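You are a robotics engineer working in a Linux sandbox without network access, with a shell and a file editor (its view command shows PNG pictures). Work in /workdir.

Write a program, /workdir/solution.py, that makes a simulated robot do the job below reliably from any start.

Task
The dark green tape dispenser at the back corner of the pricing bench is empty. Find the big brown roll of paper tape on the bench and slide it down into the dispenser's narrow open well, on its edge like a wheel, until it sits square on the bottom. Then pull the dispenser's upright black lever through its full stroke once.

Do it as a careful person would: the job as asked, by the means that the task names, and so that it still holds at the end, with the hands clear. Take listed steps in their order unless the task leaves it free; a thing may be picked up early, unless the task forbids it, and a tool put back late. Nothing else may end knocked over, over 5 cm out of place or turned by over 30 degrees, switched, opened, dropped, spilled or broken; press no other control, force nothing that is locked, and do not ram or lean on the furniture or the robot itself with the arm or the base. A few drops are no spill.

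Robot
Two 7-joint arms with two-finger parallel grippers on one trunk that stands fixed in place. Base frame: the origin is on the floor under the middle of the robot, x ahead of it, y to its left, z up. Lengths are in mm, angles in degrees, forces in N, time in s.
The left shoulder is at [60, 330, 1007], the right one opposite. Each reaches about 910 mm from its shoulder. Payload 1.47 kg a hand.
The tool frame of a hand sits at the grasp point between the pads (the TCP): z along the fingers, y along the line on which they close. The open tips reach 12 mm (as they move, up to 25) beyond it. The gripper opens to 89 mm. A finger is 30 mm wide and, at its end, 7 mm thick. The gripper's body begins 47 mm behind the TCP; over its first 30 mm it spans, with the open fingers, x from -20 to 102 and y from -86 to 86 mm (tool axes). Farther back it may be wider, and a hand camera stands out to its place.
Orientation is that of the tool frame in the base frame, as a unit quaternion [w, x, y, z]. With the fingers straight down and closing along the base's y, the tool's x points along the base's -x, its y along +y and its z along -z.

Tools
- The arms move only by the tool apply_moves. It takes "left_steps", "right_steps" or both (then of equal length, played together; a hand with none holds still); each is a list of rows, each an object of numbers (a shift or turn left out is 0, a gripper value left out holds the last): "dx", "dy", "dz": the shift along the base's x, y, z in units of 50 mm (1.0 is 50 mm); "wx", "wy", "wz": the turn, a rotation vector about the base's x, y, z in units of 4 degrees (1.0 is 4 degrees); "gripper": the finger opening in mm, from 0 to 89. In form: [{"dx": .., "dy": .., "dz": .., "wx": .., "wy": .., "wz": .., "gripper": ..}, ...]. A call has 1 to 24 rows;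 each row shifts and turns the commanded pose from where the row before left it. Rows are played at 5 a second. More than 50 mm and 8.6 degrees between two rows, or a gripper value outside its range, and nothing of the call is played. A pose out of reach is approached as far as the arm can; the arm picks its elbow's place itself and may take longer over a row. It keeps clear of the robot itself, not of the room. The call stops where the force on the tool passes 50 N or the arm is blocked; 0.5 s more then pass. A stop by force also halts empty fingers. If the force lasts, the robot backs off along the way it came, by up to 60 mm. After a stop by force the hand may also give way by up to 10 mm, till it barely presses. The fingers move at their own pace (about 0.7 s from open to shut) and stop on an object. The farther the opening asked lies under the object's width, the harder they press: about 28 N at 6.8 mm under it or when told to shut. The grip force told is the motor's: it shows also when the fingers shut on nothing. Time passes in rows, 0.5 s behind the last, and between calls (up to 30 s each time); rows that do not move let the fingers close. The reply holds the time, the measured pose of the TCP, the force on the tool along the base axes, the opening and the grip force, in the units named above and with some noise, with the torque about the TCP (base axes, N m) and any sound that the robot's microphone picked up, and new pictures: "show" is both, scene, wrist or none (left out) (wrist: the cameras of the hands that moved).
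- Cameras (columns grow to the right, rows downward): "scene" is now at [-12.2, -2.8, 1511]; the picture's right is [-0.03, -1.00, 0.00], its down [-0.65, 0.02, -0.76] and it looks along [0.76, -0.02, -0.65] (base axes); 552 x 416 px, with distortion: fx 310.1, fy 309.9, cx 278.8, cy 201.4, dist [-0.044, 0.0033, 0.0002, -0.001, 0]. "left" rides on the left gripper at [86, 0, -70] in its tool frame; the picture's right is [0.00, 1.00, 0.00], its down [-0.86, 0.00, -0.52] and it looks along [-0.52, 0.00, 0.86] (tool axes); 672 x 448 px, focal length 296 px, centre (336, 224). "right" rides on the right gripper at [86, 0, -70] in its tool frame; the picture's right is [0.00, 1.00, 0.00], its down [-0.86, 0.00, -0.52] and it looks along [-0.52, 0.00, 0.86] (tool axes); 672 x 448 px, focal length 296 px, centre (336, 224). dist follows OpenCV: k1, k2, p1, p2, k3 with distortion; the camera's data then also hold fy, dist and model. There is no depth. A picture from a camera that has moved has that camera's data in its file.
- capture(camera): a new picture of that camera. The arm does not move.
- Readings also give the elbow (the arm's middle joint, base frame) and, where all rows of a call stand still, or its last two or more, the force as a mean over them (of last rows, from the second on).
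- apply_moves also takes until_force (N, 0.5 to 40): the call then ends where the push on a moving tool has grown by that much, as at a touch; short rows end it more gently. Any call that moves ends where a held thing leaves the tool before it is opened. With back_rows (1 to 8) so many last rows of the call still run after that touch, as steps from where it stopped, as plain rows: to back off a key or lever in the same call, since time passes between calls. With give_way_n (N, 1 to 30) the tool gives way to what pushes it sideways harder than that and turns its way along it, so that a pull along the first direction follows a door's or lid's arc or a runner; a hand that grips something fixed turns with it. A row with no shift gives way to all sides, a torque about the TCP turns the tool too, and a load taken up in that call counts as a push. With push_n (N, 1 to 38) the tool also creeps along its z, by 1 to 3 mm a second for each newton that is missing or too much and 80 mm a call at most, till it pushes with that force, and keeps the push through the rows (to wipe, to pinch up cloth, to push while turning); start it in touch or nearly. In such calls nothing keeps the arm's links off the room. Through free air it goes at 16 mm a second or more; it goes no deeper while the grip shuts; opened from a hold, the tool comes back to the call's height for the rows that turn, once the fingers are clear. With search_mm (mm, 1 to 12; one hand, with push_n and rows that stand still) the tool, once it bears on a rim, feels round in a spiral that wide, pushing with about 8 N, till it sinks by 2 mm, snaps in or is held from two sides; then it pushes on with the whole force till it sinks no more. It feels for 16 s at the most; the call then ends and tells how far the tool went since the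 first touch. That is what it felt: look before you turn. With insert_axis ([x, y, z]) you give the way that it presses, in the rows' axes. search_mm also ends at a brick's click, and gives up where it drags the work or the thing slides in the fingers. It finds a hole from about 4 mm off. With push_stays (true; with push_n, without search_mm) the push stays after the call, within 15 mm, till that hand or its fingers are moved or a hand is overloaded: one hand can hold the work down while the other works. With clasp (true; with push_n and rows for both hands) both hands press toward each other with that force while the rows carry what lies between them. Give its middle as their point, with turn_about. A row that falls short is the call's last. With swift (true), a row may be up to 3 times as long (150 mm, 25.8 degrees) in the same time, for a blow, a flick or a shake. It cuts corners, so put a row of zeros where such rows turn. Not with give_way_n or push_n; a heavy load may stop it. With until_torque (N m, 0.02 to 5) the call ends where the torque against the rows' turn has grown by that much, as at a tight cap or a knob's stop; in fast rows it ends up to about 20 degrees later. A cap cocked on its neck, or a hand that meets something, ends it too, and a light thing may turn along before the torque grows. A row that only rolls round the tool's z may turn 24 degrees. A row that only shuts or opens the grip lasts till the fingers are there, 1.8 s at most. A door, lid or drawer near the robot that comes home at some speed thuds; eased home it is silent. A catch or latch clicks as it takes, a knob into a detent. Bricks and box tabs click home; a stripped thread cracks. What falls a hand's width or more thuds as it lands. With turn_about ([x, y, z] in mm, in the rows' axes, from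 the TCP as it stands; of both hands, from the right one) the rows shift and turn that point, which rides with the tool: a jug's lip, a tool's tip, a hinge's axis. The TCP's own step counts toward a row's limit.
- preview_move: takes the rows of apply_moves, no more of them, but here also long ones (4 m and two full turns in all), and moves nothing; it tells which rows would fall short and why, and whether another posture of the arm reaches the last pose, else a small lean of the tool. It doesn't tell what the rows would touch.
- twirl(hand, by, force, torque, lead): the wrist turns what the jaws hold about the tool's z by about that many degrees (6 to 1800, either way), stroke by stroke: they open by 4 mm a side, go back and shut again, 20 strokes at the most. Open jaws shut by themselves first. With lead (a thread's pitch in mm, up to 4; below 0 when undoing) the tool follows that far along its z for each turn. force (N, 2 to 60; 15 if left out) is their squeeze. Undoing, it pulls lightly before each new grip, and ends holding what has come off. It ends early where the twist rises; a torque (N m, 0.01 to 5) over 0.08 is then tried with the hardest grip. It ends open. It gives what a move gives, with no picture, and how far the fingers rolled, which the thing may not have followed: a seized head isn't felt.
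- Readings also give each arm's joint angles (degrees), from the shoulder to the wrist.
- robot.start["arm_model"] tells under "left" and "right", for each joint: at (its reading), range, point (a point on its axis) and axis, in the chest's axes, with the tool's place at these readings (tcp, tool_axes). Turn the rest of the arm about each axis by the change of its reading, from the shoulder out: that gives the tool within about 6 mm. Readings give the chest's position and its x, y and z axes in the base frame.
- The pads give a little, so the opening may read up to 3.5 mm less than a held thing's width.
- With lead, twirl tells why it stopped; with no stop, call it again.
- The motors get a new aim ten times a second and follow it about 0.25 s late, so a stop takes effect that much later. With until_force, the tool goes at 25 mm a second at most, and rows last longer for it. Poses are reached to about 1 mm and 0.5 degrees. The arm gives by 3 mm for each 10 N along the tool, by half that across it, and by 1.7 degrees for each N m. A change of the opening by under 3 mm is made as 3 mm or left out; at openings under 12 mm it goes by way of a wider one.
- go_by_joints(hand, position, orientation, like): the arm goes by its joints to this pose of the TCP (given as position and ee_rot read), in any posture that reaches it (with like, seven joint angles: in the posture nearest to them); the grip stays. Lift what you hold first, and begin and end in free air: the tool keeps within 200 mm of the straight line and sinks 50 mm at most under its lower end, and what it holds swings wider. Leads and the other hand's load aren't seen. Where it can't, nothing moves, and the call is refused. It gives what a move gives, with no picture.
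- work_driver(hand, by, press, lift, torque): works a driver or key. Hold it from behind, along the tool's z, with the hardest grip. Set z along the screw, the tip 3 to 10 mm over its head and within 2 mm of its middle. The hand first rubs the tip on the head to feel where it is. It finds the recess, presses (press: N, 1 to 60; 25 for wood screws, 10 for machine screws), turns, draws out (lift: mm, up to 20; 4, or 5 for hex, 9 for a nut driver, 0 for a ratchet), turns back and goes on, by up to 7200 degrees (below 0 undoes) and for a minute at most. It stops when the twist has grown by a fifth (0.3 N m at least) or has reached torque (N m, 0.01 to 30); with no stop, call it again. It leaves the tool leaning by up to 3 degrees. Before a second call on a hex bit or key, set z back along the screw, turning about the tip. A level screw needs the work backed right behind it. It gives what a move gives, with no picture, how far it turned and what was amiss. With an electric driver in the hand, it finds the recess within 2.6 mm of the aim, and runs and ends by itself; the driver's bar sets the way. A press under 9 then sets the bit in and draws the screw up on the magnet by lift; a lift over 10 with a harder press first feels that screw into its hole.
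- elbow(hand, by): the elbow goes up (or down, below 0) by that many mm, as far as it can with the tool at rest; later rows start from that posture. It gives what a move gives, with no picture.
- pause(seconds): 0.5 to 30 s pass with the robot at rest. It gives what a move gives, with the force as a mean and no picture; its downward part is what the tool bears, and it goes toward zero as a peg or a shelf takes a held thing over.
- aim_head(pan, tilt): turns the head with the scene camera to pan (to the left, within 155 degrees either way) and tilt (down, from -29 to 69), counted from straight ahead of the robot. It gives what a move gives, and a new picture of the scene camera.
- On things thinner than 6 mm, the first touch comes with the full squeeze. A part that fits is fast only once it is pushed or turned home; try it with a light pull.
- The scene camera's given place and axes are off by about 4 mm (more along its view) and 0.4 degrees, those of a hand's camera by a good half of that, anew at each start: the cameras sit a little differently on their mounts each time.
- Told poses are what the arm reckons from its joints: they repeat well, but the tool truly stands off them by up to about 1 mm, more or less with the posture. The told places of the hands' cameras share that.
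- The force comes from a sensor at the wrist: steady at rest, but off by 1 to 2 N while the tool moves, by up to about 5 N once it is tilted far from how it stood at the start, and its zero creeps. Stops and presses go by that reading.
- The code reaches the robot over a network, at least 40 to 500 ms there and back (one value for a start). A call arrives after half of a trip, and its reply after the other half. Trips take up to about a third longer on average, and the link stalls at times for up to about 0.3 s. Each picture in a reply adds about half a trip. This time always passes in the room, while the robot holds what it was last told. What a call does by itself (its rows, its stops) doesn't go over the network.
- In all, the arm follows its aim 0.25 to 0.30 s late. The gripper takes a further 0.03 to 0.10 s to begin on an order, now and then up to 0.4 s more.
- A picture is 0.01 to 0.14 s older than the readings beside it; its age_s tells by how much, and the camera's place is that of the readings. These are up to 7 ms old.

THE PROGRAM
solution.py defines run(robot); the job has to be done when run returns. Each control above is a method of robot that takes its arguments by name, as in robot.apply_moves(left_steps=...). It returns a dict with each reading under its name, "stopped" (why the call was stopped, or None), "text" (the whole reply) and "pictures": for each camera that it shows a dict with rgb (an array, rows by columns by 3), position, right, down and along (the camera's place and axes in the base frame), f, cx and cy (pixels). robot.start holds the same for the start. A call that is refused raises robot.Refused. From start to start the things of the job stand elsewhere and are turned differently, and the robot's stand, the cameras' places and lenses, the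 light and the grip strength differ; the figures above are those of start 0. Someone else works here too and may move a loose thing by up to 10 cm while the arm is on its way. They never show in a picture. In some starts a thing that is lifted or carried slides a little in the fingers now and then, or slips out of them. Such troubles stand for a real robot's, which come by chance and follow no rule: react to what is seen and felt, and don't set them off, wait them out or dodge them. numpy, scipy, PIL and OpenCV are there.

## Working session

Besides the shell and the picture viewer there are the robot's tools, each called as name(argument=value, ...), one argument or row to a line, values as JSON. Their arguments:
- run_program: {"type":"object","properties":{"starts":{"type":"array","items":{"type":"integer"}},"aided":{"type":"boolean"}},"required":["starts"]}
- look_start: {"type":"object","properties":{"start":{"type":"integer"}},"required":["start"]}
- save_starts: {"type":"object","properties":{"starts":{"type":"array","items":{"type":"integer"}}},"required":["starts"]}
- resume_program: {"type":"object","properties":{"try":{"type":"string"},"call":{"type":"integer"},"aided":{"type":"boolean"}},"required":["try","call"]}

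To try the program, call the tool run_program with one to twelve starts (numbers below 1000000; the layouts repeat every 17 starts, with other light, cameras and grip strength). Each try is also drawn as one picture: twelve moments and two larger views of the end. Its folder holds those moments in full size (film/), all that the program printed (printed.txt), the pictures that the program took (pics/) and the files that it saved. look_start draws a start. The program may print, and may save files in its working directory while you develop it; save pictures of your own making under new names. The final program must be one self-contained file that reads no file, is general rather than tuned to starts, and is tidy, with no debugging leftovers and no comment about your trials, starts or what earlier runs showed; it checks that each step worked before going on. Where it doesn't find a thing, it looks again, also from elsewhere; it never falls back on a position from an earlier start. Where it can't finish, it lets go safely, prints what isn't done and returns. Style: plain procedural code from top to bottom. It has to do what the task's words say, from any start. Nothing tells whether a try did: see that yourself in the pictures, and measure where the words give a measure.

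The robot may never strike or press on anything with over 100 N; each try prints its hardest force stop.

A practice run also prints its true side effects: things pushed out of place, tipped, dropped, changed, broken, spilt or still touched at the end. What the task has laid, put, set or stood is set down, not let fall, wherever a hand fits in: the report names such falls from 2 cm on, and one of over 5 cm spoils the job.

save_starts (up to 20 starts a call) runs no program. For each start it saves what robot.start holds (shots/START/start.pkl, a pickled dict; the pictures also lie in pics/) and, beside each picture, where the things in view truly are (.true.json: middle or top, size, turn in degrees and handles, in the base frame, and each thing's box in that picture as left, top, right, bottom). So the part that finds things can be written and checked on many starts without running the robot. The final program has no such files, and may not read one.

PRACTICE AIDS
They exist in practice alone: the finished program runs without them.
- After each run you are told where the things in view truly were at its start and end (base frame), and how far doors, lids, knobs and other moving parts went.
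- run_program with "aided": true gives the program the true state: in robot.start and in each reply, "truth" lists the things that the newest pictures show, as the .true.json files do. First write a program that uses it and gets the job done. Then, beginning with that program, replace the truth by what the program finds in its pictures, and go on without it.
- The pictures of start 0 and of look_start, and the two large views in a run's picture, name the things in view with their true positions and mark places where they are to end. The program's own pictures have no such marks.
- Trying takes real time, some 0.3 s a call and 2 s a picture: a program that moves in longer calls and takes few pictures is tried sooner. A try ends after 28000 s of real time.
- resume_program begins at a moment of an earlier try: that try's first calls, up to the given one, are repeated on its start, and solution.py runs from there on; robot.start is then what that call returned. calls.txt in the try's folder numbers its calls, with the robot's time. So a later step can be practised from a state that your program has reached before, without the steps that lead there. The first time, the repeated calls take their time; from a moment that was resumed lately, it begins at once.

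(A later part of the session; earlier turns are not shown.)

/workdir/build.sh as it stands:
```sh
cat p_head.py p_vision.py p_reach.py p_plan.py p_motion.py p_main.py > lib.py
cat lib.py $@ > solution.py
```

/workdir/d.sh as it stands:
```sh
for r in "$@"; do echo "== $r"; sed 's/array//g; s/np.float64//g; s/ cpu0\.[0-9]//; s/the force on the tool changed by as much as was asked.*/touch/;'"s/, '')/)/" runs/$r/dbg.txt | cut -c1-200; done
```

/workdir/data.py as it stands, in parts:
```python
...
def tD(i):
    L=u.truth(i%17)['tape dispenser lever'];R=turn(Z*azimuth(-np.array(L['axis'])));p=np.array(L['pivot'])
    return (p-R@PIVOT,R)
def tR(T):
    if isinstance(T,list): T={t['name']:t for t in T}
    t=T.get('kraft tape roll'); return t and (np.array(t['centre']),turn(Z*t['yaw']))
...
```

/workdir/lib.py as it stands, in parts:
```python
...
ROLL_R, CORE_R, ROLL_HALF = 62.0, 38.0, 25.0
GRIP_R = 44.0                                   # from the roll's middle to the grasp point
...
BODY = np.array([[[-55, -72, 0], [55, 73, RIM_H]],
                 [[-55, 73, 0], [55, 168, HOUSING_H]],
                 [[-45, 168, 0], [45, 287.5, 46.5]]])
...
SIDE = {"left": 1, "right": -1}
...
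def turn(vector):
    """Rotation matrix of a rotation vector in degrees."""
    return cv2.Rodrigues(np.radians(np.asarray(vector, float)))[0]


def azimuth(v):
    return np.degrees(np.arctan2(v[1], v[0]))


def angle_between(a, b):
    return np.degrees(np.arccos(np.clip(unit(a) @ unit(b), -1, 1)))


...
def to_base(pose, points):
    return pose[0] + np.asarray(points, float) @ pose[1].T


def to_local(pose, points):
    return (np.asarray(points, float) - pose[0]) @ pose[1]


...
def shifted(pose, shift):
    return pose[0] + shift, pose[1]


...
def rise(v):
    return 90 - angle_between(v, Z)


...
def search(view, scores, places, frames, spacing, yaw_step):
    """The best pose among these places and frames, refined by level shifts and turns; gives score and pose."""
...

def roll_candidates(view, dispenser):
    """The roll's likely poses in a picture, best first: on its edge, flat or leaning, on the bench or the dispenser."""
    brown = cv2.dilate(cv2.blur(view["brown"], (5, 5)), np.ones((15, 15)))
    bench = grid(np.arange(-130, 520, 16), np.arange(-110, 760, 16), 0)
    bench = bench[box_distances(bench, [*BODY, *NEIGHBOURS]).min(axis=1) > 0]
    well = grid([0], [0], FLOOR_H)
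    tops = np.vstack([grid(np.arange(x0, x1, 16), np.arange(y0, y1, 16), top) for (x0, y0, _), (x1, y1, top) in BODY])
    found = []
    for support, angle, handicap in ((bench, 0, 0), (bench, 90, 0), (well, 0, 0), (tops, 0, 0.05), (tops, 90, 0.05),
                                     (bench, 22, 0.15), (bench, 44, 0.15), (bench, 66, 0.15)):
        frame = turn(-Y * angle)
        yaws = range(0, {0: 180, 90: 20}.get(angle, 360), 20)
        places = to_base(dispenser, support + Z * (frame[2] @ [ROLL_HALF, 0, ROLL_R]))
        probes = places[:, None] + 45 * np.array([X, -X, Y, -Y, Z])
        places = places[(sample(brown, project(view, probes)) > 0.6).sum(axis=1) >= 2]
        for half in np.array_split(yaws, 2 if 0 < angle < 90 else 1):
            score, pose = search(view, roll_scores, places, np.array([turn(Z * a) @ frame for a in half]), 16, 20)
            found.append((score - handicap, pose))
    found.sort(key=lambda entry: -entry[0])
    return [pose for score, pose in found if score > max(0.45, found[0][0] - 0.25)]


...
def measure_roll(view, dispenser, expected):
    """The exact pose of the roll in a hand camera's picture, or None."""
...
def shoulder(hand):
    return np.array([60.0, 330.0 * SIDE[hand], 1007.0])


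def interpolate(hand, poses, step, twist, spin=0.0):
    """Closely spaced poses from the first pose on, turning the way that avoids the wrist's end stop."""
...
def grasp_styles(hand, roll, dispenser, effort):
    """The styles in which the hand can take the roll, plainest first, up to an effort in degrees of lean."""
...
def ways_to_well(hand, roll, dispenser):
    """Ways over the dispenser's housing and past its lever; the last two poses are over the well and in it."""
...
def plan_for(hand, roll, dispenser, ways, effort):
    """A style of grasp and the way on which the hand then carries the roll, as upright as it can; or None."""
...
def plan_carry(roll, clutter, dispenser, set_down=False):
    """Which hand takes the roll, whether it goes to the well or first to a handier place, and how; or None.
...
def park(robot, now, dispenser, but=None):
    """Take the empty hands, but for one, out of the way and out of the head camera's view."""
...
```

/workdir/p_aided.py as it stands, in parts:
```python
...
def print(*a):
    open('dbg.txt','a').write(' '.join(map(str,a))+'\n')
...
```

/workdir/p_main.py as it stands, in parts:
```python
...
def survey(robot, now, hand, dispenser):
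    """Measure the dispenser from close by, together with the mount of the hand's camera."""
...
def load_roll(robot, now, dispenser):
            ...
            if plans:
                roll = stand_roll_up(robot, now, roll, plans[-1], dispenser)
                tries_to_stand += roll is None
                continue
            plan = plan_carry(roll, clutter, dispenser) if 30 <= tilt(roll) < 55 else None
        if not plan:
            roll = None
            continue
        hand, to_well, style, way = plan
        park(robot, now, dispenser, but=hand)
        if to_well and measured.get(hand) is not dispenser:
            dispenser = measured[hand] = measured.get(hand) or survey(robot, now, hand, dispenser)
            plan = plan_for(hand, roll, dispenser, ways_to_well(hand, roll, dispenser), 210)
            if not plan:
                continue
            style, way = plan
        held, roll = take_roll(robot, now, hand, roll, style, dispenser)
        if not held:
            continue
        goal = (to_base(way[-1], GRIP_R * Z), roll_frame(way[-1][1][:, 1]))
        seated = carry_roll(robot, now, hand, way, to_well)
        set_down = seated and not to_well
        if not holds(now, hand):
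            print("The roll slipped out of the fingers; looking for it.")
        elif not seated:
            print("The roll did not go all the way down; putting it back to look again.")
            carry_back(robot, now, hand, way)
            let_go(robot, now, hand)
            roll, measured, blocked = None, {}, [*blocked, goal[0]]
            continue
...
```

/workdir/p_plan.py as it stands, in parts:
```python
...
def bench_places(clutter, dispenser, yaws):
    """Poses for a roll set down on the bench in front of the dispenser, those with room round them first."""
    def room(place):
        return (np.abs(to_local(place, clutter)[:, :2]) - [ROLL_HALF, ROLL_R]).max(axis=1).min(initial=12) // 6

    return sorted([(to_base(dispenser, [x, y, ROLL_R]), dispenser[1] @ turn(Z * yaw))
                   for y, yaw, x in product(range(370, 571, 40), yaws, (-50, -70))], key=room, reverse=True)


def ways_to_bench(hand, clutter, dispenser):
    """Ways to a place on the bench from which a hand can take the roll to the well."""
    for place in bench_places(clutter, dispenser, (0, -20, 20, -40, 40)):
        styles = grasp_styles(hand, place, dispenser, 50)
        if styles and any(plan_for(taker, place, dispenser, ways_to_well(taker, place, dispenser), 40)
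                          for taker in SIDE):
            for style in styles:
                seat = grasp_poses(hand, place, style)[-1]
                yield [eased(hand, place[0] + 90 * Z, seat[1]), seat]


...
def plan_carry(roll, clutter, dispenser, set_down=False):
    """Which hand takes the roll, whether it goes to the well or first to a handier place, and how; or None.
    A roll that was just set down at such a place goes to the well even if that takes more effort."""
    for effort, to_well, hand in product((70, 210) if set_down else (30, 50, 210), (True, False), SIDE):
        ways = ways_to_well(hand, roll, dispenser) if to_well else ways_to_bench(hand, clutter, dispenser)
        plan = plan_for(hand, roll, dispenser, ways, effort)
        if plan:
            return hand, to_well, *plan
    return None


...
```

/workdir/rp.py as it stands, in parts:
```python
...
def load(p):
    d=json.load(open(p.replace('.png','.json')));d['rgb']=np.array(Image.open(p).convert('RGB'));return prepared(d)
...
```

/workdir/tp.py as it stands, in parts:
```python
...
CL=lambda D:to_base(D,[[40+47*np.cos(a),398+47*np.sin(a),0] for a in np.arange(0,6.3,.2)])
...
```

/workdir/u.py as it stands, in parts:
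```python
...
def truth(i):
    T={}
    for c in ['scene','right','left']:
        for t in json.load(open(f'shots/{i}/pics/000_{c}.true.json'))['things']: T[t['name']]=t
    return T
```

View /workdir/runs/021_start31007/film.png

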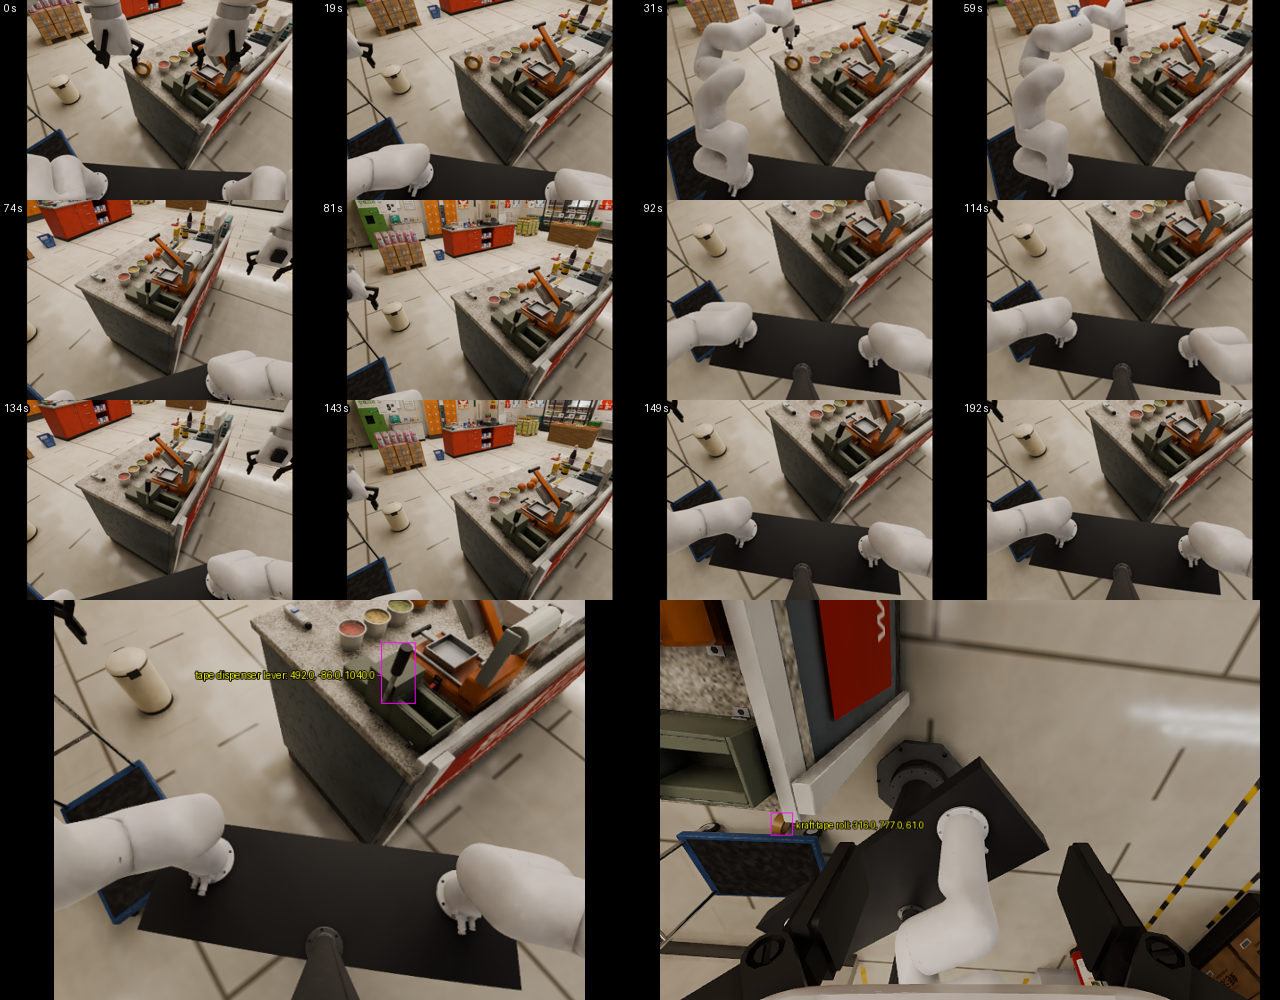

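```bash
cd /workdir && cat rp.py | head -40; cat tp5.py | head -40; cat tp.py | head -40; cat data.py | head -40; cat runs/020_start31007/pics/100_left.json
```

```text
from lib import *
import json,glob,sys
from PIL import Image
np.set_printoptions(precision=2,suppress=True,linewidth=200)
def load(p):
    d=json.load(open(p.replace('.png','.json')));d['rgb']=np.array(Image.open(p).convert('RGB'));return prepared(d)
def draw(v,pose,edges,gain=1.0,s=1):
    im=np.clip(255*(v['rgb']/255.)**(1/gain),0,255).astype(np.uint8);im=cv2.resize(im,None,fx=s,fy=s,interpolation=cv2.INTER_CUBIC)
    P,Dd=edges(to_local(pose,v['position']));px=project(v,to_base(pose,P))
    f,n,w=match_edges(v,to_base(pose,P),Dd@pose[1].T,2);ok=(np.abs(((px-f)*n).sum(1))<1.3)&(w>0.3)
    for p,o in zip(px,ok): cv2.circle(im,tuple(int(round((c+.5)*s-.5)) for c in p),1,(0,255,0) if o else (255,0,0),-1)
    return im
from tp import *
from multiprocessing import Pool
from collections import Counter
def job(a):
    i,ang,az,q=a;D=tD(i);fr=turn(Z*az)@turn(-Y*ang)
    roll=(to_base(D,[*q,fr[2]@[25,0,62]]),D[1]@fr);t0=time.time()
    p=plan_carry(roll,CL(D),D) if ang<30 else None
    if not p:
        s=next(plans_to_stand_up(roll,CL(D),D),None)
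        if s: return a,'wall'+('' if route(s[0],rest_pose(s[0]),s[2],D) else 'NOROUTE'),time.time()-t0
        p=plan_carry(roll,CL(D),D) if 30<=ang<55 else None
    return a,p and 'face'+('' if route(p[0],rest_pose(p[0]),grasp_poses(p[0],roll,p[2])[0],D) else 'NOROUTE'),time.time()-t0
if __name__=='__main__':
  with Pool(2) as P: R=P.map(job,list(product((0,1,2,7,16),(12,25,40,60),range(0,360,60),([-30,400],[30,500]))),4)
  print(Counter((r[0][1],r[1]) for r in R),max(r[2] for r in R))
  print([(*r[0][:3],r[0][3][0],r[1]) for r in R if r[1] not in('face','wall')])
from data import *
CL=lambda D:to_base(D,[[40+47*np.cos(a),398+47*np.sin(a),0] for a in np.arange(0,6.3,.2)])
def check(roll,D,CL=CL):
    t0=time.time();out=[]
    for it in range(2):
        P=plan_carry(roll,CL(D),D)
        if not P: out.append('NOPLAN');break
        h,tw,style,way=P
        g=grasp_poses(h,roll,style);here=rest_pose(h);s=f"{h[0]}{'W' if tw else 'B'}{style[1:]}"
        s+=f" tilt{np.degrees(max(abs(a[2,1]) for _,a in interpolate(h,way,30,7))):.0f} {[round(angle_between(p[1][:,2],-Z)) for p in way]}"
        if not tw: s+=f' at {to_local(D,to_base(way[-1],GRIP_R*Z))[:2].round()} {(azimuth(D[1].T@way[-1][1][:,1])+90)%180-90:.0f}'
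        if tw:
            S=list(survey_poses(h,D));s+=f' sv{len(S)}'
            for p in S:
                if route(h,here,p,D): here=p
                else: s+=' NOSURVEYROUTE'
        if not route(h,here,g[0],D): s+=' NOROUTE1'
        if not route(h,rest_pose(h),g[0],D): s+=' NOROUTE2'
        b=eased(h,backed(way[-1],90-GRIP_R)[0],way[-1][1])
        if not route(h,b,rest_pose(h),D): s+=' NOBACK'
        out.append(s)
        if tw: break
        roll=(to_base(way[-1],GRIP_R*Z),roll_frame(way[-1][1][:,1]))
    return out,round(time.time()-t0,1)
if __name__=='__main__':
  for i in range(17):
    D=tD(i);roll=tR(u.truth(i))
    print(i,*check(roll,D),plan_lever(D))
from lib import *
import u,glob,pickle,time
np.set_printoptions(precision=1,suppress=True,linewidth=200)
def tD(i):
    L=u.truth(i%17)['tape dispenser lever'];R=turn(Z*azimuth(-np.array(L['axis'])));p=np.array(L['pivot'])
    return (p-R@PIVOT,R)
def tR(T):
    if isinstance(T,list): T={t['name']:t for t in T}
    t=T.get('kraft tape roll'); return t and (np.array(t['centre']),turn(Z*t['yaw']))
def err(p,t,sym=360):
    if p is None: return None
    return np.r_[to_local(t,p[0]),(azimuth(p[1][:,0])-azimuth(t[1][:,0])+sym/2)%sym-sym/2]
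def logs(pat='*'):
    for f in sorted(glob.glob(f'runs/{pat}/log.pkl')):
        yield int(f.split('start')[1].split('/')[0]),pickle.load(open(f,'rb'))
{"position": [606.9, 76.0, 1056.9], "right": [-0.4259, 0.9048, -0.006], "down": [0.6813, 0.3251, 0.6558], "along": [0.5952, 0.2752, -0.7549], "f": 296.1, "cx": 336.0, "cy": 224.0, "age_s": 0.066}
```

```bash
cd /workdir && python tp.py; cat > t21.py <<'E'
from tp import *
from rp import load
D=tD(16)
def desc(h,way):
    for p in way:
        m=to_local(D,to_base(p,GRIP_R*Z));a=D[1].T@p[1][:,1]
        print('    mid',m.round(),'axis az',round(azimuth(a)),'slant',round(rise(a)),'fing',round(angle_between(p[1][:,2],-Z)))
for n in('045','070','073','093','100'):
    v=load(f'runs/020_start31007/pics/{n}_left.png')
    r=measure_roll(v,D,(to_base(D,[-50,370,62]),D[1]))
    print(n,to_local(D,r[0]),azimuth(D[1].T@r[1][:,0]))
    for sd in(True,):
        P=plan_carry(r,CL(D),D,sd);print('  ',P[0],P[1],P[2][1:]);desc(P[0],P[3])
for i in range(17):
    D=tD(i);r=tR(u.truth(i));print(i,D[0],round(azimuth(D[1][:,0])),to_local(D,r[0]),round((azimuth(D[1].T@r[1][:,0])+90)%180-90))
E
python t21.py
```

```text
0 ['rW(20, 0) tilt1 [20, 25, 5, 0, 0, 0, 0] sv3'] 0.1 ('right', (-1, 30))
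1 ['lW(0, 0) tilt0 [0, 0, 0, 0, 0, 0, 0] sv3'] 0.1 ('right', (1, 30))
2 ['lB(50, 0) tilt1 [50, 55, 35, 30] at [-70. 370.] -20', 'rW(30, 0) tilt1 [30, 35, 25, 10, 0, 0, 0] sv3'] 1.2 ('left', (-1, 30))
3 ['lW(0, 0) tilt0 [0, 0, 0, 0, 0, 0, 0] sv3'] 0.0 ('right', (1, 30))
4 ['lB(0, 0) tilt0 [0, 0, 0, 0] at [-50. 370.] 0', 'rW(0, 0) tilt0 [0, 0, 0, 0, 0, 0, 0] sv3'] 0.2 ('right', (-1, 30))
5 ['lW(0, 0) tilt0 [0, 0, 0, 0, 0, 0, 0] sv3'] 0.1 ('right', (1, 30))
6 ['lW(0, 0) tilt0 [0, 0, 0, 0, 0, 0, 0] sv3'] 0.0 ('right', (1, 30))
7 ['lB(0, 0) tilt0 [0, 0, 0, 0] at [-50. 370.] 0', 'rW(30, 0) tilt4 [30, 35, 33, 30, 15, 0, 0] sv3'] 0.3 ('right', (-1, 30))
8 ['lW(0, 0) tilt0 [0, 0, 0, 0, 0, 0, 0] sv3'] 0.0 ('right', (1, 30))
9 ['lB(0, 0) tilt1 [0, 5, 0, 0] at [-50. 370.] 0', 'rW(0, 0) tilt0 [0, 0, 5, 0, 0, 0, 0] sv3'] 0.3 ('right', (-1, 30))
10 ['lB(0, 0) tilt2 [0, 5, 0, 0] at [-50. 370.] 0', 'rW(0, 0) tilt0 [0, 0, 5, 0, 0, 0, 0] sv3'] 0.3 ('right', (-1, 30))
11 ['lB(-10, 0) tilt1 [10, 20, 10, 10] at [-70. 370.] -20', 'rW(20, 0) tilt1 [20, 30, 20, 5, 0, 0, 0] sv3'] 0.8 ('left', (-1, 30))
12 ['lW(0, 0) tilt0 [0, 0, 0, 0, 0, 0, 0] sv3'] 0.1 ('right', (1, 30))
13 ['lW(0, 0) tilt0 [0, 0, 0, 0, 0, 0, 0] sv3'] 0.1 ('right', (1, 30))
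14 ['lW(0, 0) tilt0 [0, 0, 0, 0, 0, 0, 0] sv3'] 0.1 ('right', (1, 30))
15 ['lW(0, 0) tilt0 [0, 0, 0, 5, 0, 0] sv3'] 0.1 ('right', (1, 30))
16 ['lB(-10, -17) tilt0 [20, 20, 10, 10] at [-70. 370.] -20', 'rW(20, 0) tilt1 [20, 30, 20, 5, 0, 0, 0] sv3'] 2.1 ('left', (-1, 30))
045 [-22.84 386.2   62.  ] 139.36422726703307
   left False (-30, 0)
    mid [-23. 386.  70.] axis az 139 slant 0 fing 30
    mid [-23. 386. 152.] axis az 139 slant 0 fing 40
    mid [-70. 370. 152.] axis az 160 slant 0 fing 10
    mid [-70. 370.  62.] axis az 160 slant 0 fing 10
070 [-11.96 385.55  62.  ] 139.34121675647984
   left False (-30, 0)
    mid [-12. 386.  70.] axis az 139 slant 0 fing 30
    mid [-12. 386. 152.] axis az 139 slant 0 fing 35
    mid [-70. 370. 152.] axis az 160 slant 0 fing 10
    mid [-70. 370.  62.] axis az 160 slant 0 fing 10
073 [-100.26  727.66   62.  ] 95.0
   left False (-50, 17)
    mid [-99. 709.  75.] axis az -71 slant 0 fing 52
    mid [-99. 709. 157.] axis az -71 slant 0 fing 52
    mid [-70. 410. 152.] axis az -40 slant 0 fing 30
    mid [-70. 410.  62.] axis az -40 slant 0 fing 30
093 [-62.72 376.56  62.  ] 160.15760150857938
   left False (-10, 0)
    mid [-63. 377.  70.] axis az 160 slant 0 fing 10
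    mid [-63. 377. 152.] axis az 160 slant 0 fing 15
    mid [-70. 370. 152.] axis az 160 slant 0 fing 10
    mid [-70. 370.  62.] axis az 160 slant 0 fing 10
100 [-62.86 376.76  62.  ] 160.2068540836641
   left False (-10, 0)
    mid [-63. 377.  70.] axis az 160 slant 0 fing 10
    mid [-63. 377. 152.] axis az 160 slant 0 fing 15
    mid [-70. 370. 152.] axis az 160 slant 0 fing 10
    mid [-70. 370.  62.] axis az 160 slant 0 fing 10
0 [ 575. -288.  850.] 0 [-77. 543.  62.] 10
1 [ 425. -138.  850.] 0 [-85. 591.  62.] -7
2 [ 556.15 -256.6   850.  ] -45 [-86.8  527.82  62.  ] -10
3 [ 425. -138.  850.] 0 [-75. 459.  61.] -10
4 [ 525. -238.  850.] 0 [ 98. 617.  62.] 20
5 [ 425. -138.  850.] 0 [121. 573.  62.] 87
6 [ 425. -138.  850.] 0 [-87. 573.  62.] -5
7 [ 625. -138.  850.] 0 [-42. 486.  62.] -87
8 [ 425. -138.  850.] 0 [-74. 607.  62.] -32
9 [ 575. -288.  850.] 0 [125. 576.  62.] 42
10 [ 575. -288.  850.] 0 [124. 586.  62.] 67
11 [ 486.15 -185.6   850.  ] -45 [-93.16 422.46  62.  ] 10
12 [475. -88. 850.] 0 [-92. 446.  62.] 20
13 [475. -88. 850.] 0 [-28. 426.  62.] 33
14 [475. -88. 850.] 0 [-76. 424.  62.] -78
15 [ 475. -138.  850.] 0 [-77. 239.  62.] 1
16 [ 486.15 -185.6   850.  ] -45 [-59.93 461.35  62.  ] 36
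```

```bash
cd /workdir && python - <<'E'
from PIL import Image
import glob
f=sorted(glob.glob('runs/021_start31007/film/*'));print(f[:5])
a=Image.open(f[3]);print(a.size)
w,h=a.size
b=a.crop((int(.35*w),0,int(.75*w),int(.55*h)));b=b.resize((b.width*4,b.height*4),Image.LANCZOS);b.save('z.png')
E
cat > t22.py <<'E'
from tp import *
from multiprocessing import Pool
def job(a):
    i,x,y,yaw=a;D=tD(i);place=(to_base(D,[x,y,62]),D[1]@turn(Z*yaw))
    L=grasp_styles('left',place,D,50)
    p=plan_for('right',place,D,ways_to_well('right',place,D),70)
    s=grasp_styles('right',place,D,70)
    return (f'{L[0][1]:+3d}' if L else '  .')+('t' if L and L[0][2] else ' ')+(f'{p[0][1]:+3d}' if p else '  g' if s else '  .')+('t' if p and p[0][2] else ' ')
if __name__=='__main__':
  xs=(-70,-50,-30,-10);ys=(335,350,365,380,395)
  with Pool(2) as P:
    for i in(16,2):
      for yaw in(0,-10,-20,-30,-40):
        R=P.map(job,[(i,x,y,yaw) for x in xs for y in ys])
        print(i,'yaw',yaw,ys)
        for k,x in enumerate(xs): print('  ',x,'|'.join(R[k*5:k*5+5]))
E
python t22.py
```

```text
['runs/021_start31007/film/00_0s.png', 'runs/021_start31007/film/01_19s.png', 'runs/021_start31007/film/02_31s.png', 'runs/021_start31007/film/03_59s.png', 'runs/021_start31007/film/04_74s.png']
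(640, 400)
16 yaw 0 (335, 350, 365, 380, 395)
   -70  +0   . | +0   . |-10   . |-10   . |-10   . 
   -50 -10   . |-10   . |-10   . |-20   . |-20   . 
   -30 -20   . |-20   . |-20   . |-20   . |-20   . 
   -10 +30   . |-30   . |-30   . |-30   . |-30   . 
16 yaw -10 (335, 350, 365, 380, 395)
   -70  +0 +20 | +0 +20 |-10   . |-10   . |-10   . 
   -50 -10   . |-10   . |-10   . |-10   . |-10   . 
   -30 -10   . |-10   . |-20   . |-20   . |-20   . 
   -10 -20   . |-20   . |-20   . |-20   . |-20   . 
16 yaw -20 (335, 350, 365, 380, 395)
   -70  +0 +20 | +0 +20 |-10 +20 |-10   . |-10   . 
   -50 -10 +20 |-10 +20 |-10   . |-10   . |-10   . 
   -30 -10   . |-10   . |-10   . |-20   . |-20   . 
   -10 -20   . |-20   . |-20   . |-20   . |-20   . 
16 yaw -30 (335, 350, 365, 380, 395)
   -70  +0 +20 | +0 +20 |-10 +20 |-10 +30 |+10 +30 
   -50 -10 +20 |-10 +20 |-10   . |-10   . |+10   . 
   -30 -10 +20 |-10   . |-10   . |-10   . |+10   . 
   -10 -10   . |-20   . |-20   . |-20   . |-20   . 
16 yaw -40 (335, 350, 365, 380, 395)
   -70  +0 +20 | +0 +20 |+10 +30 |+10 +30 |+10 +30 
   -50 +10 +20 |+10 +20 |+10 +30 |+10 +30 |+10 +30 
   -30 +10 +20 |+10   . |+10   . |+10   . |+10   . 
   -10 +10   . |+10   . |+20   . |+20   . |+20   . 
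2 yaw 0 (335, 350, 365, 380, 395)
   -70   . +20 |  .   . |  .   . |  .   . |  .   . 
   -50   .   . |  .   . |  .   . |  .   . |  .   . 
   -30   .   . |  .   . |  .   . |  .   . |  .   . 
   -10   .   . |  .   . |  .   . |  .   . |  .   . 
2 yaw -10 (335, 350, 365, 380, 395)
   -70 -30 +20 |-30   g |-30   . |-30   . |-40 +30 
   -50 +40   . |-40   . |-40   . |-40   . |-40   . 
   -30   .   . |  .   . |  .   . |  .   . |  .   . 
   -10   .   . |  .   . |  .   . |  .   . |  .   . 
2 yaw -20 (335, 350, 365, 380, 395)
   -70 -30 +20 |-30 +30 |-30 +30 |-30 +30 |-30 +30 
   -50 -30 +20 |-30   . |-30   . |-30   . |-30   g 
   -30 -40   . |-40   . |-40   . |-40   . |-40   . 
   -10 +40   . |  .   . |  .   . |  .   . |+50   . 
2 yaw -30 (335, 350, 365, 380, 395)
   -70 -20 +20 |-20 +30 |-20 +30 |-20 +30 |-30 +40 
   -50 -30 +20 |-30 +30 |-30 +30 |-30 +30 |-30 +40 
   -30 -30   g |-30   . |-30   . |-30 +30 |-40   . 
   -10 -40   . |-40   . |-40   . |-40   . |-40   . 
2 yaw -40 (335, 350, 365, 380, 395)
   -70 +20 +20 |+20 +30 |+20 +30 |+20 +30 |+20 +40 
   -50 +20 +20 |+20 +30 |-30 +30 |-30 +30 |-30 +40 
   -30 -30 +30 |-30 +30 |-30 +30 |-30 +40 |+30 +40 
   -10 -30   . |-30   . |-30 +30 |-40   . |-40 +40 
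```

View /workdir/z.png

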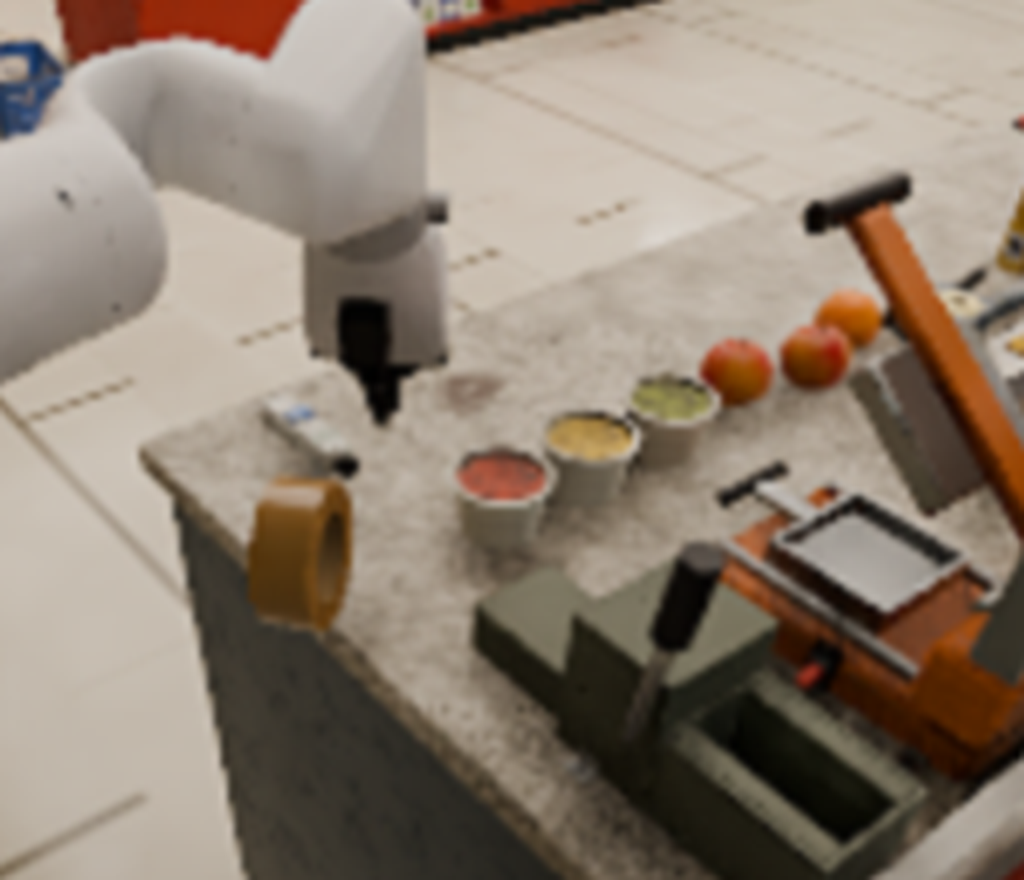

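```bash
cd /workdir && cat > t23.py <<'E'
from data import *
import re
for f in sorted(glob.glob('runs/*/dbg.txt')):
    L=[l.replace('array','').replace('np.float64','') for l in open(f)]
    m=re.search(r'start(\d+)',f)
    if not m: continue
    s=int(m.group(1));D=tD(s);last=None;plan='';tk=0
    for i,l in enumerate(L):
        if ' measure_roll ((' in l: last=np.array(eval(re.search(r'\[.*?\]',l).group(0)))
        if 'plan_carry' in l: plan=l.split('plan_carry')[1].split('cpu')[0].strip()
        if 'take_roll True' in l or 'grip True' in l: tk=float(l.split()[0])
        if 'held thing left' in l:
            tcp=np.array(eval(re.search(r'\[.*?\]',l).group(0)))
            nxt=[k for k in L[i:] if 'measure_roll' in k or 'roll_candidates' in k][:1]
            if not nxt: continue
            k=nxt[0];q=re.findall(r'\[.*?\]',k)
            if not q: continue
            p=np.array(eval(q[-1]))
            print(f[5:-8],s%17,plan,'from',None if last is None else to_local(D,last).round(),'tcp',to_local(D,tcp).round(),'->',to_local(D,p).round())
E
python t23.py | cut -c1-170
```

```text
006_start16 16 left False (0, 17) from [-63. 459.  62.] tcp [-89. 438. 191.] -> [-68. 451.  62.]
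006_start9 9 right True (0, 0) from [-49. 367.  62.] tcp [ -1.  -3. 159.] -> [ 4. -3. 73.]
007_start22 5 left True (0, 0) from [120. 573.  62.] tcp [117. 558. 194.] -> [130. 568.  62.]
007_start9 9 left False (0, 0) from [124. 573.  62.] tcp [-53. 371. 191.] -> [-23. 358.  61.]
008_start21 4 left False (0, 0) from [ 98. 618.  62.] tcp [ 96. 614. 187.] -> [102. 609.  62.]
008_start26 9 left False (0, 0) from [122. 575.  62.] tcp [114. 565. 197.] -> [150. 554.  62.]
008_start26 9 right True (0, 0) from [-39. 358.  61.] tcp [-40. 359. 194.] -> [-40. 356.  62.]
008_start33 16 left False (0, 17) from [-61. 461.  62.] tcp [-80. 426. 195.] -> [ 11. 492.  38.]
008_start5 5 left True (0, 0) from [121. 573.  62.] tcp [122. 575. 187.] -> [116. 574.  62.]
009_start20 3 left True (0, 0) from [  1. 446.  24.] tcp [-45. 444.  72.] -> [-64. 492.  25.]
010_start84 16 right True (30, 0) from [-64. 352.  62.] tcp [ -4. 258. 246.] -> [ 16. 527.  62.]
010_start84 16 right True (30, 0) from [-55. 363.  62.] tcp [-51. 317. 209.] -> [-58. 367.  62.]
011_start22 5 left True (0, 0) from [121. 573.  62.] tcp [117. 573. 188.] -> [127. 573.  62.]
011_start22 5 left True (0, 0) from [127. 573.  62.] tcp [127. 573. 193.] -> [131. 575.  62.]
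011_start23 6 left True (0, 0) from [-80. 582.  63.] tcp [-74. 578. 196.] -> [-73. 591.  62.]
011_start30 13 left True (0, 0) from [-28. 426.  62.] tcp [-27. 412. 201.] -> [-29. 420.  62.]
017_start77709 2 left False (-30, -24) from [-52. 497.  62.] tcp [-90. 432. 188.] -> [-292.  579. -825.]
018_start77709 2 right True (30, 0) from [-65. 377.  62.] tcp [-68. 344. 191.] -> [-69. 383.  61.]
021_start31007 16 left False (0, 17) from [-62. 457.  62.] tcp [-57. 388. 197.] -> [-801.  560. -789.]
```

```bash
cd /workdir && cat > p_watch.py <<'E'


def run(robot):
    s = robot.start
    print(s["text"][:900])
    def tr(r): return [(t['centre'], t['yaw'], t['tilt']) for t in r.get('truth') or [] if t['name'] == 'kraft tape roll']
    print(tr(s))
    for c in ('left', 'scene', 'left', 'scene'):
        r = robot.capture(camera=c); print(c, r.get('time'), tr(r))
E
sh build.sh p_watch.py
```

```text
(no output)
```

resume_program(
  try="020_start31007",
  call=83,
  aided=true,
)

```text
start 31007: the program ran to its end; ended at 174 s after 4 calls; force stops 0; side effects: tape roll on the floor; tape roll was dropped, not set down; picture: runs/022_start31007/film.png
truly, at the start (base frame, mm): kraft tape roll middle [770.0, 183.0, 912.0], turned -9.0 degrees; tape dispenser roll well top [486.0, -186.0, 862.0], turned 135.0 degrees; tape dispenser lever middle [492.0, -86.0, 1040.0], turned to -0.0 degrees (shut 0.0, open 60.0); tub sealer press lever middle [747.0, -285.0, 1068.0], turned to -0.0 degrees (shut 0.0, open 35.0)
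truly, at the end (base frame, mm): kraft tape roll middle [545.0, 331.0, 25.0], turned 109.0 degrees; tape dispenser lever middle [492.0, -86.0, 1040.0], turned to -0.0 degrees (shut 0.0, open 60.0); cabbage pickle tub middle [827.0, 33.0, 880.0], turned 135.0 degrees; radish pickle tub middle [904.0, -41.0, 880.0], turned 135.0 degrees; infrared thermometer middle [932.0, 239.0, 864.0], turned 135.0 degrees; thermometer read key middle [944.0, 251.0, 881.0], slid to -0.0 (shut 0.0, open 3.0); tub sealer power switch middle [641.0, -231.0, 871.0], turned to -25.0 degrees (shut -25.0, open 25.0); cucumber pickle tub middle [981.0, -119.0, 880.0], turned 135.0 degrees; tub sealer press lever middle [747.0, -285.0, 1068.0], turned to -0.0 degrees (shut 0.0, open 35.0); tub sealer carriage middle [766.0, -266.0, 903.0], slid to 0.0 (shut 0.0, open 120.0)
truly, parts that move: tape dispenser lever turns from 0 (shut) to 60 (open) degrees: -0 at the start, -0 to -0 on the way, -0 at the end; tub sealer press lever turns from 0 (shut) to 35 (open) degrees: -0 at the start, -0 to -0 on the way, -0 at the end; thermometer read key slides from 0 (shut) to 3 (open) mm: -0 at the start, -0 to -0 on the way, -0 at the end; tub sealer power switch turns from -25 (shut) to 25 (open) degrees: -25 at the start, -25 to -25 on the way, -25 at the end; tub sealer carriage slides from 0 (shut) to 120 (open) mm: 0 at the start, 0 to 0 on the way, 0 at the end
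time: 172.8
left_position: [691.7, 122.7, 1046.0]
left_ee_rot: [0.084, -0.217, 0.972, 0.016]
left_force: [0.4, 0.1, 0.4]
left_torque: [0.0, 0.08, 0.02]
left_grip_width: 0.0
left_gripper_force: 22.8
left_joint angles: [15.7, 35.9, 8.7, 56.1, -12.3, 81.5, -131.3]
left_elbow: [263.9, 265.1, 1214.1]
right_position: [300.1, -521.2, 1190.7]
right_ee_rot: [-0.002, 0.945, -0.326, -0.001]
right_force: [-0.5, -0.2, 0.5]
right_torque: [0.03, -0.07, 0.0]
right_grip_width: 88.7
right_gripper_force: 0.1
right_joint angles: [-35.8, -27.3, -1.8, 105.4, -0.6, 102.0, 0.5]
right_elbow: [-11.9, -280.0, 1291.1]
left joints allow a turn about the tool's z of: [50.0, -320.0]
chest position: [-0.2, -0.2, 1007.0]
chest axes: [[1.0, 0.0, 0.0], [0.0, 1.0, 0.0], [0.0, 0.0, 1.0]]
head pan, tilt: [8.1, 50.1]
stopped in row 6 (left hand): the held thing left the tool; the commanded pose is now the measured one
[([605.0, 308.0, 367.0], -26.0, 52)]
left None [([549.0, 335.0, 28.0], -65.0, 87)]
scene None [([545.0, 331.0, 25.0], 109.0, 90)]
left None [([545.0, 331.0, 25.0], 109.0, 90)]
scene None [([545.0, 331.0, 25.0], 109.0, 90)]
```

```bash
cd /workdir && python - <<'E'
s=open('p_plan.py').read()
old='''    """Ways to a place on the bench from which a hand can take the roll to the well."""
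    for place in bench_places(clutter, dispenser, (0, -20, 20, -40, 40)):
        styles = grasp_styles(hand, place, dispenser, 50)
        if styles and any(plan_for(taker, place, dispenser, ways_to_well(taker, place, dispenser), 40)
                          for taker in SIDE):
'''
new='''    """Ways to a place on the bench from which a hand can take the roll to the well, even if it settles a bit off."""
    for place in bench_places(clutter, dispenser, (0, -20, 20, -30, -40, 40)):
        styles = grasp_styles(hand, place, dispenser, 50)
        off = shifted(place, dispenser[1] @ [10, 10, 0])
        if styles and any(plan_for(taker, off, dispenser, ways_to_well(taker, off, dispenser), 50) for taker in SIDE):
'''
assert old in s
open('p_plan.py','w').write(s.replace(old,new))
s=open('p_main.py').read()
old='''        hand, to_well, style, way = plan
        park(robot, now, dispenser, but=hand)
        if to_well and'''
new='''        hand, to_well, style, way = plan
        if not (to_well or measured):
            hand = min(SIDE, key=lambda side: np.linalg.norm(dispenser[0] - shoulder(side)))
            park(robot, now, dispenser, but=hand)
            dispenser = measured[hand] = survey(robot, now, hand, dispenser)
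            continue
        park(robot, now, dispenser, but=hand)
        if to_well and'''
assert old in s
open('p_main.py','w').write(s.replace(old,new))
E
sh build.sh; python tp.py | grep B
```

```text
2 ['lB(50, 0) tilt1 [50, 55, 35, 30] at [-70. 370.] -20', 'rW(30, 0) tilt1 [30, 35, 25, 10, 0, 0, 0] sv3'] 1.2 ('left', (-1, 30))
4 ['lB(0, 0) tilt0 [0, 0, 0, 0] at [-50. 370.] 0', 'rW(0, 0) tilt0 [0, 0, 0, 0, 0, 0, 0] sv3'] 0.3 ('right', (-1, 30))
7 ['lB(0, 0) tilt0 [0, 0, 0, 0] at [-50. 370.] 0', 'rW(30, 0) tilt4 [30, 35, 33, 30, 15, 0, 0] sv3'] 0.5 ('right', (-1, 30))
9 ['lB(0, 0) tilt1 [0, 5, 0, 0] at [-50. 370.] 0', 'rW(0, 0) tilt0 [0, 0, 5, 0, 0, 0, 0] sv3'] 0.3 ('right', (-1, 30))
10 ['lB(0, 0) tilt2 [0, 5, 0, 0] at [-50. 370.] 0', 'rW(0, 0) tilt0 [0, 0, 5, 0, 0, 0, 0] sv3'] 0.4 ('right', (-1, 30))
11 ['lB(10, 0) tilt1 [10, 20, 15, 10] at [-70. 410.] -30', 'rW(30, 0) tilt2 [30, 40, 20, 5, 0, 0, 0] sv3'] 2.4 ('left', (-1, 30))
16 ['lB(0, 17) tilt0 [17, 17, 15, 10] at [-70. 410.] -30', 'rW(30, 0) tilt2 [30, 40, 20, 5, 0, 0, 0] sv3'] 4.0 ('left', (-1, 30))
```

```bash
cd /workdir && cat > t24.py <<'E'
from tp import *
from multiprocessing import Pool
from collections import Counter
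def job(a):
    i,x,y,yaw,k=a;D=tD(i);r=np.random.default_rng(k);e=r.normal(size=3)*[6,6,1.5]
    place=(to_base(D,[x+e[0],y+e[1],62]),D[1]@turn(Z*(yaw+e[2])))
    p=plan_for('right',place,D,ways_to_well('right',place,D),70)
    return p and (abs(p[0][1]),round(max(abs(rise(a[:,1])) for _,a in interpolate('right',p[1],30,7))/4)*4)
if __name__=='__main__':
  with Pool(2) as P:
    for i in(16,2):
      for q in((-70,355,-20),(-70,370,-20),(-70,355,-30),(-70,370,-30),(-70,410,-30),(-50,370,-30),(-50,370,-40),(-70,370,-40)):
        print(i,q,Counter(P.map(job,[(i,*q,k) for k in range(40)])))
    for i in(7,4,9): print(i,Counter(P.map(job,[(i,-50,370,0,k) for k in range(40)])))
E
python t24.py
```

```text
16 (-70, 355, -20) Counter({(20, 0): 40})
16 (-70, 370, -20) Counter({None: 20, (20, 0): 19, (30, 0): 1})
16 (-70, 355, -30) Counter({(20, 0): 38, (30, 0): 2})
16 (-70, 370, -30) Counter({(30, 0): 29, (20, 0): 9, (30, 4): 2})
16 (-70, 410, -30) Counter({(40, 4): 22, (30, 4): 10, (30, 0): 7, None: 1})
16 (-50, 370, -30) Counter({None: 29, (30, 0): 5, (20, 0): 4, (30, 4): 2})
16 (-50, 370, -40) Counter({(30, 4): 30, (30, 0): 8, (20, 0): 2})
16 (-70, 370, -40) Counter({(30, 4): 29, (30, 0): 8, (20, 0): 3})
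2 (-70, 355, -20) Counter({(30, 0): 30, (20, 0): 10})
2 (-70, 370, -20) Counter({(30, 0): 37, None: 2, (20, 0): 1})
2 (-70, 355, -30) Counter({(30, 0): 33, (20, 0): 7})
2 (-70, 370, -30) Counter({(30, 0): 40})
2 (-70, 410, -30) Counter({(40, 0): 20, (40, 4): 18, (30, 0): 2})
2 (-50, 370, -30) Counter({(30, 0): 37, None: 2, (30, 4): 1})
2 (-50, 370, -40) Counter({(30, 0): 27, (30, 4): 11, (40, 4): 2})
2 (-70, 370, -40) Counter({(30, 0): 37, (30, 4): 2, (40, 4): 1})
7 Counter({(30, 4): 32, (20, 4): 8})
4 Counter({(0, 0): 40})
9 Counter({(0, 0): 40})
```

```bash
cd /workdir && python - <<'E'
s=open('p_plan.py').read()
old=s[s.index('    def room(place):'):s.index('def ways_to_bench')]
new='''    def room(place):
        return (np.abs(to_local(place, things)[:, :2]) - [ROLL_HALF, ROLL_R]).max(axis=1).min(initial=12) // 6

    things = np.vstack([clutter, to_base(dispenser, BODY[2, 1] * [-1, 1, 0])])
    places = [(to_base(dispenser, [x, y, ROLL_R]), dispenser[1] @ turn(Z * yaw))
              for yaw, y, x in product(yaws, (370, 355, 410, 450, 490, 530, 570), (-50, -70))]
    return sorted(places, key=room, reverse=True)


'''
open('p_plan.py','w').write(s.replace(old,new).replace('(0, -20, 20, -30, -40, 40)','(0, -20, 20, -40, 40)'))
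s=open('p_main.py').read()
assert 'set_down = seated and not to_well' in s
open('p_main.py','w').write(s.replace('set_down = seated and not to_well','set_down |= seated and not to_well'))
s=open('p_plan.py').read()
assert 'A roll that was just set down at such a place goes' in s
open('p_plan.py','w').write(s.replace('A roll that was just set down at such a place goes','A roll that was already set down at such a place goes'))
E
sh build.sh; python tp.py | grep B; cat tp2.py | head -30
```

```text
2 ['lB(50, 0) tilt1 [50, 55, 35, 30] at [-70. 370.] -20', 'rW(30, 0) tilt1 [30, 35, 25, 10, 0, 0, 0] sv3'] 2.3 ('left', (-1, 30))
4 ['lB(0, 0) tilt0 [0, 0, 0, 0] at [-50. 370.] 0', 'rW(0, 0) tilt0 [0, 0, 0, 0, 0, 0, 0] sv3'] 0.3 ('right', (-1, 30))
7 ['lB(0, 0) tilt0 [0, 0, 0, 0] at [-50. 370.] 0', 'rW(30, 0) tilt4 [30, 35, 33, 30, 15, 0, 0] sv3'] 0.4 ('right', (-1, 30))
9 ['lB(0, 0) tilt1 [0, 5, 0, 0] at [-50. 370.] 0', 'rW(0, 0) tilt0 [0, 0, 5, 0, 0, 0, 0] sv3'] 0.3 ('right', (-1, 30))
10 ['lB(0, 0) tilt2 [0, 5, 0, 0] at [-50. 370.] 0', 'rW(0, 0) tilt0 [0, 0, 5, 0, 0, 0, 0] sv3'] 0.4 ('right', (-1, 30))
11 ['lB(10, 0) tilt1 [10, 20, 15, 10] at [-70. 410.] -40', 'lB(10, 0) tilt0 [10, 15, 15, 10] at [-70. 410.] -40'] 13.7 ('left', (-1, 30))
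16 ['lB(0, 17) tilt0 [17, 17, 15, 10] at [-70. 410.] -40', 'lB(10, 0) tilt0 [10, 15, 15, 10] at [-70. 410.] -40'] 15.1 ('left', (-1, 30))
from tp import *
from collections import Counter
from multiprocessing import Pool
def job(k):
    rng=np.random.default_rng(k);i=k%17
    D=tD(i);roll=tR(u.truth(i))
    while True:
        a=rng.uniform(0,360);p=roll[0]+turn(Z*a)@X*rng.uniform(0,100)
        if to_local(D,p)[0]>-100: break
    R=roll[1]@turn(Z*rng.uniform(-25,25))
    return i,to_local(D,p).round(),round(azimuth(R[:,0])),*check((p,R),D)
with Pool(8) as P: res=P.map(job,range(340))
C=Counter()
for r in res:
    s=' '.join(r[3])
    if 'NO' in s: print(r)
    C[s[:2]]+=1
print(C,max(r[4] for r in res))
```

```bash
cd /workdir && python - <<'E'
s=open('p_plan.py').read()
old=s[s.index('    places = [(to_base(dispenser, [x, y, ROLL_R])'):s.index('def ways_to_bench')]
new='''    choices = sorted(product((350, *range(370, 571, 40)), yaws), key=lambda c: abs(c[0] - 370) + 2 * abs(c[1]))
    return sorted([(to_base(dispenser, [x, y, ROLL_R]), dispenser[1] @ turn(Z * yaw))
                   for y, yaw in choices for x in (-50, -70)], key=room, reverse=True)


'''
open('p_plan.py','w').write(s.replace(old,new).replace('[10, 10, 0])\n        if styles','[8, 8, 0])\n        if styles'))
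E
sh build.sh; python tp.py | grep B; sed -i 's/P=plan_carry(roll,CL(D),D)/P=plan_carry(roll,CL(D),D,it>0)/' tp.py; nproc; time python tp2.py; time python tp5.py
```

```text
2 ['lB(50, 0) tilt1 [50, 55, 35, 30] at [-70. 370.] -20', 'rW(30, 0) tilt1 [30, 35, 25, 10, 0, 0, 0] sv3'] 1.1 ('left', (-1, 30))
4 ['lB(0, 0) tilt0 [0, 0, 0, 0] at [-50. 370.] 0', 'rW(0, 0) tilt0 [0, 0, 0, 0, 0, 0, 0] sv3'] 0.3 ('right', (-1, 30))
7 ['lB(0, 0) tilt0 [0, 0, 0, 0] at [-50. 370.] 0', 'rW(30, 0) tilt4 [30, 35, 33, 30, 15, 0, 0] sv3'] 0.5 ('right', (-1, 30))
9 ['lB(0, 0) tilt1 [0, 5, 0, 0] at [-50. 370.] 0', 'rW(0, 0) tilt0 [0, 0, 5, 0, 0, 0, 0] sv3'] 0.4 ('right', (-1, 30))
10 ['lB(0, 0) tilt2 [0, 5, 0, 0] at [-50. 370.] 0', 'rW(0, 0) tilt0 [0, 0, 5, 0, 0, 0, 0] sv3'] 0.4 ('right', (-1, 30))
11 ['lB(10, 0) tilt1 [10, 20, 10, 0] at [-70. 350.] -20', 'rW(20, 0) tilt0 [20, 25, 20, 5, 0, 0, 0] sv3'] 1.5 ('left', (-1, 30))
16 ['lB(0, 17) tilt1 [17, 17, 10, 0] at [-70. 350.] -20', 'rW(20, 0) tilt0 [20, 25, 20, 5, 0, 0, 0] sv3'] 2.9 ('left', (-1, 30))
2
(2, array([-47., 533.,  62.]), 134, ['NOPLAN'], 15.8)
(11, array([-31., 370.,  62.]), -34, ['lB(-30, 0) tilt4 [30, 55, 20, 20] at [-70. 350.] -20 NOROUTE1 NOROUTE2', 'rW(20, 0) tilt0 [20, 25, 20, 5, 0, 0, 0] sv3'], 8.7)
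(16, array([ 28., 493.,  62.]), -20, ['NOPLAN'], 16.0)
(2, array([-28., 524.,  62.]), 132, ['NOPLAN'], 18.1)
(2, array([-48., 525.,  62.]), 150, ['NOPLAN'], 17.3)
(2, array([-46., 531.,  62.]), 134, ['NOPLAN'], 15.6)
(15, array([-76., 144.,  62.]), 0, ['NOPLAN'], 1.5)
Counter({'lW': 179, 'lB': 139, 'rW': 16, 'NO': 6}) 23.9
Counter({(60, 'wall'): 51, (12, 'face'): 50, (25, 'face'): 50, (40, 'wall'): 48, (60, None): 9, (40, None): 8, (12, None): 6, (25, 'wall'): 5, (25, None): 4, (40, 'face'): 4, (12, 'wall'): 3, (12, 'faceNOROUTE'): 1, (25, 'faceNOROUTE'): 1}) 6.25070858001709
[(2, 12, 0, -30, None), (2, 12, 0, 30, None), (2, 12, 60, 30, None), (2, 12, 120, 30, None), (2, 12, 300, 30, None), (2, 25, 0, 30, None), (2, 25, 60, 30, None), (2, 25, 120, 30, None), (2, 25, 300, 30, None), (2, 40, 0, -30, None), (2, 40, 0, 30, None), (2, 40, 60, -30, None), (2, 40, 60, 30, None), (2, 40, 120, 30, None), (2, 40, 300, 30, None), (2, 60, 0, -30, None), (2, 60, 0, 30, None), (2, 60, 60, -30, None), (2, 60, 60, 30, None), (2, 60, 120, 30, None), (2, 60, 240, 30, None), (2, 60, 300, 30, None), (7, 12, 180, 30, 'faceNOROUTE'), (7, 25, 180, 30, 'faceNOROUTE'), (16, 12, 60, 30, None), (16, 40, 0, 30, None), (16, 40, 60, 30, None), (16, 60, 0, 30, None), (16, 60, 60, 30, None)]
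real	1m54.197s
user	3m28.996s
sys	0m0.247s

real	1m48.173s
user	3m15.981s
sys	0m0.152s
```

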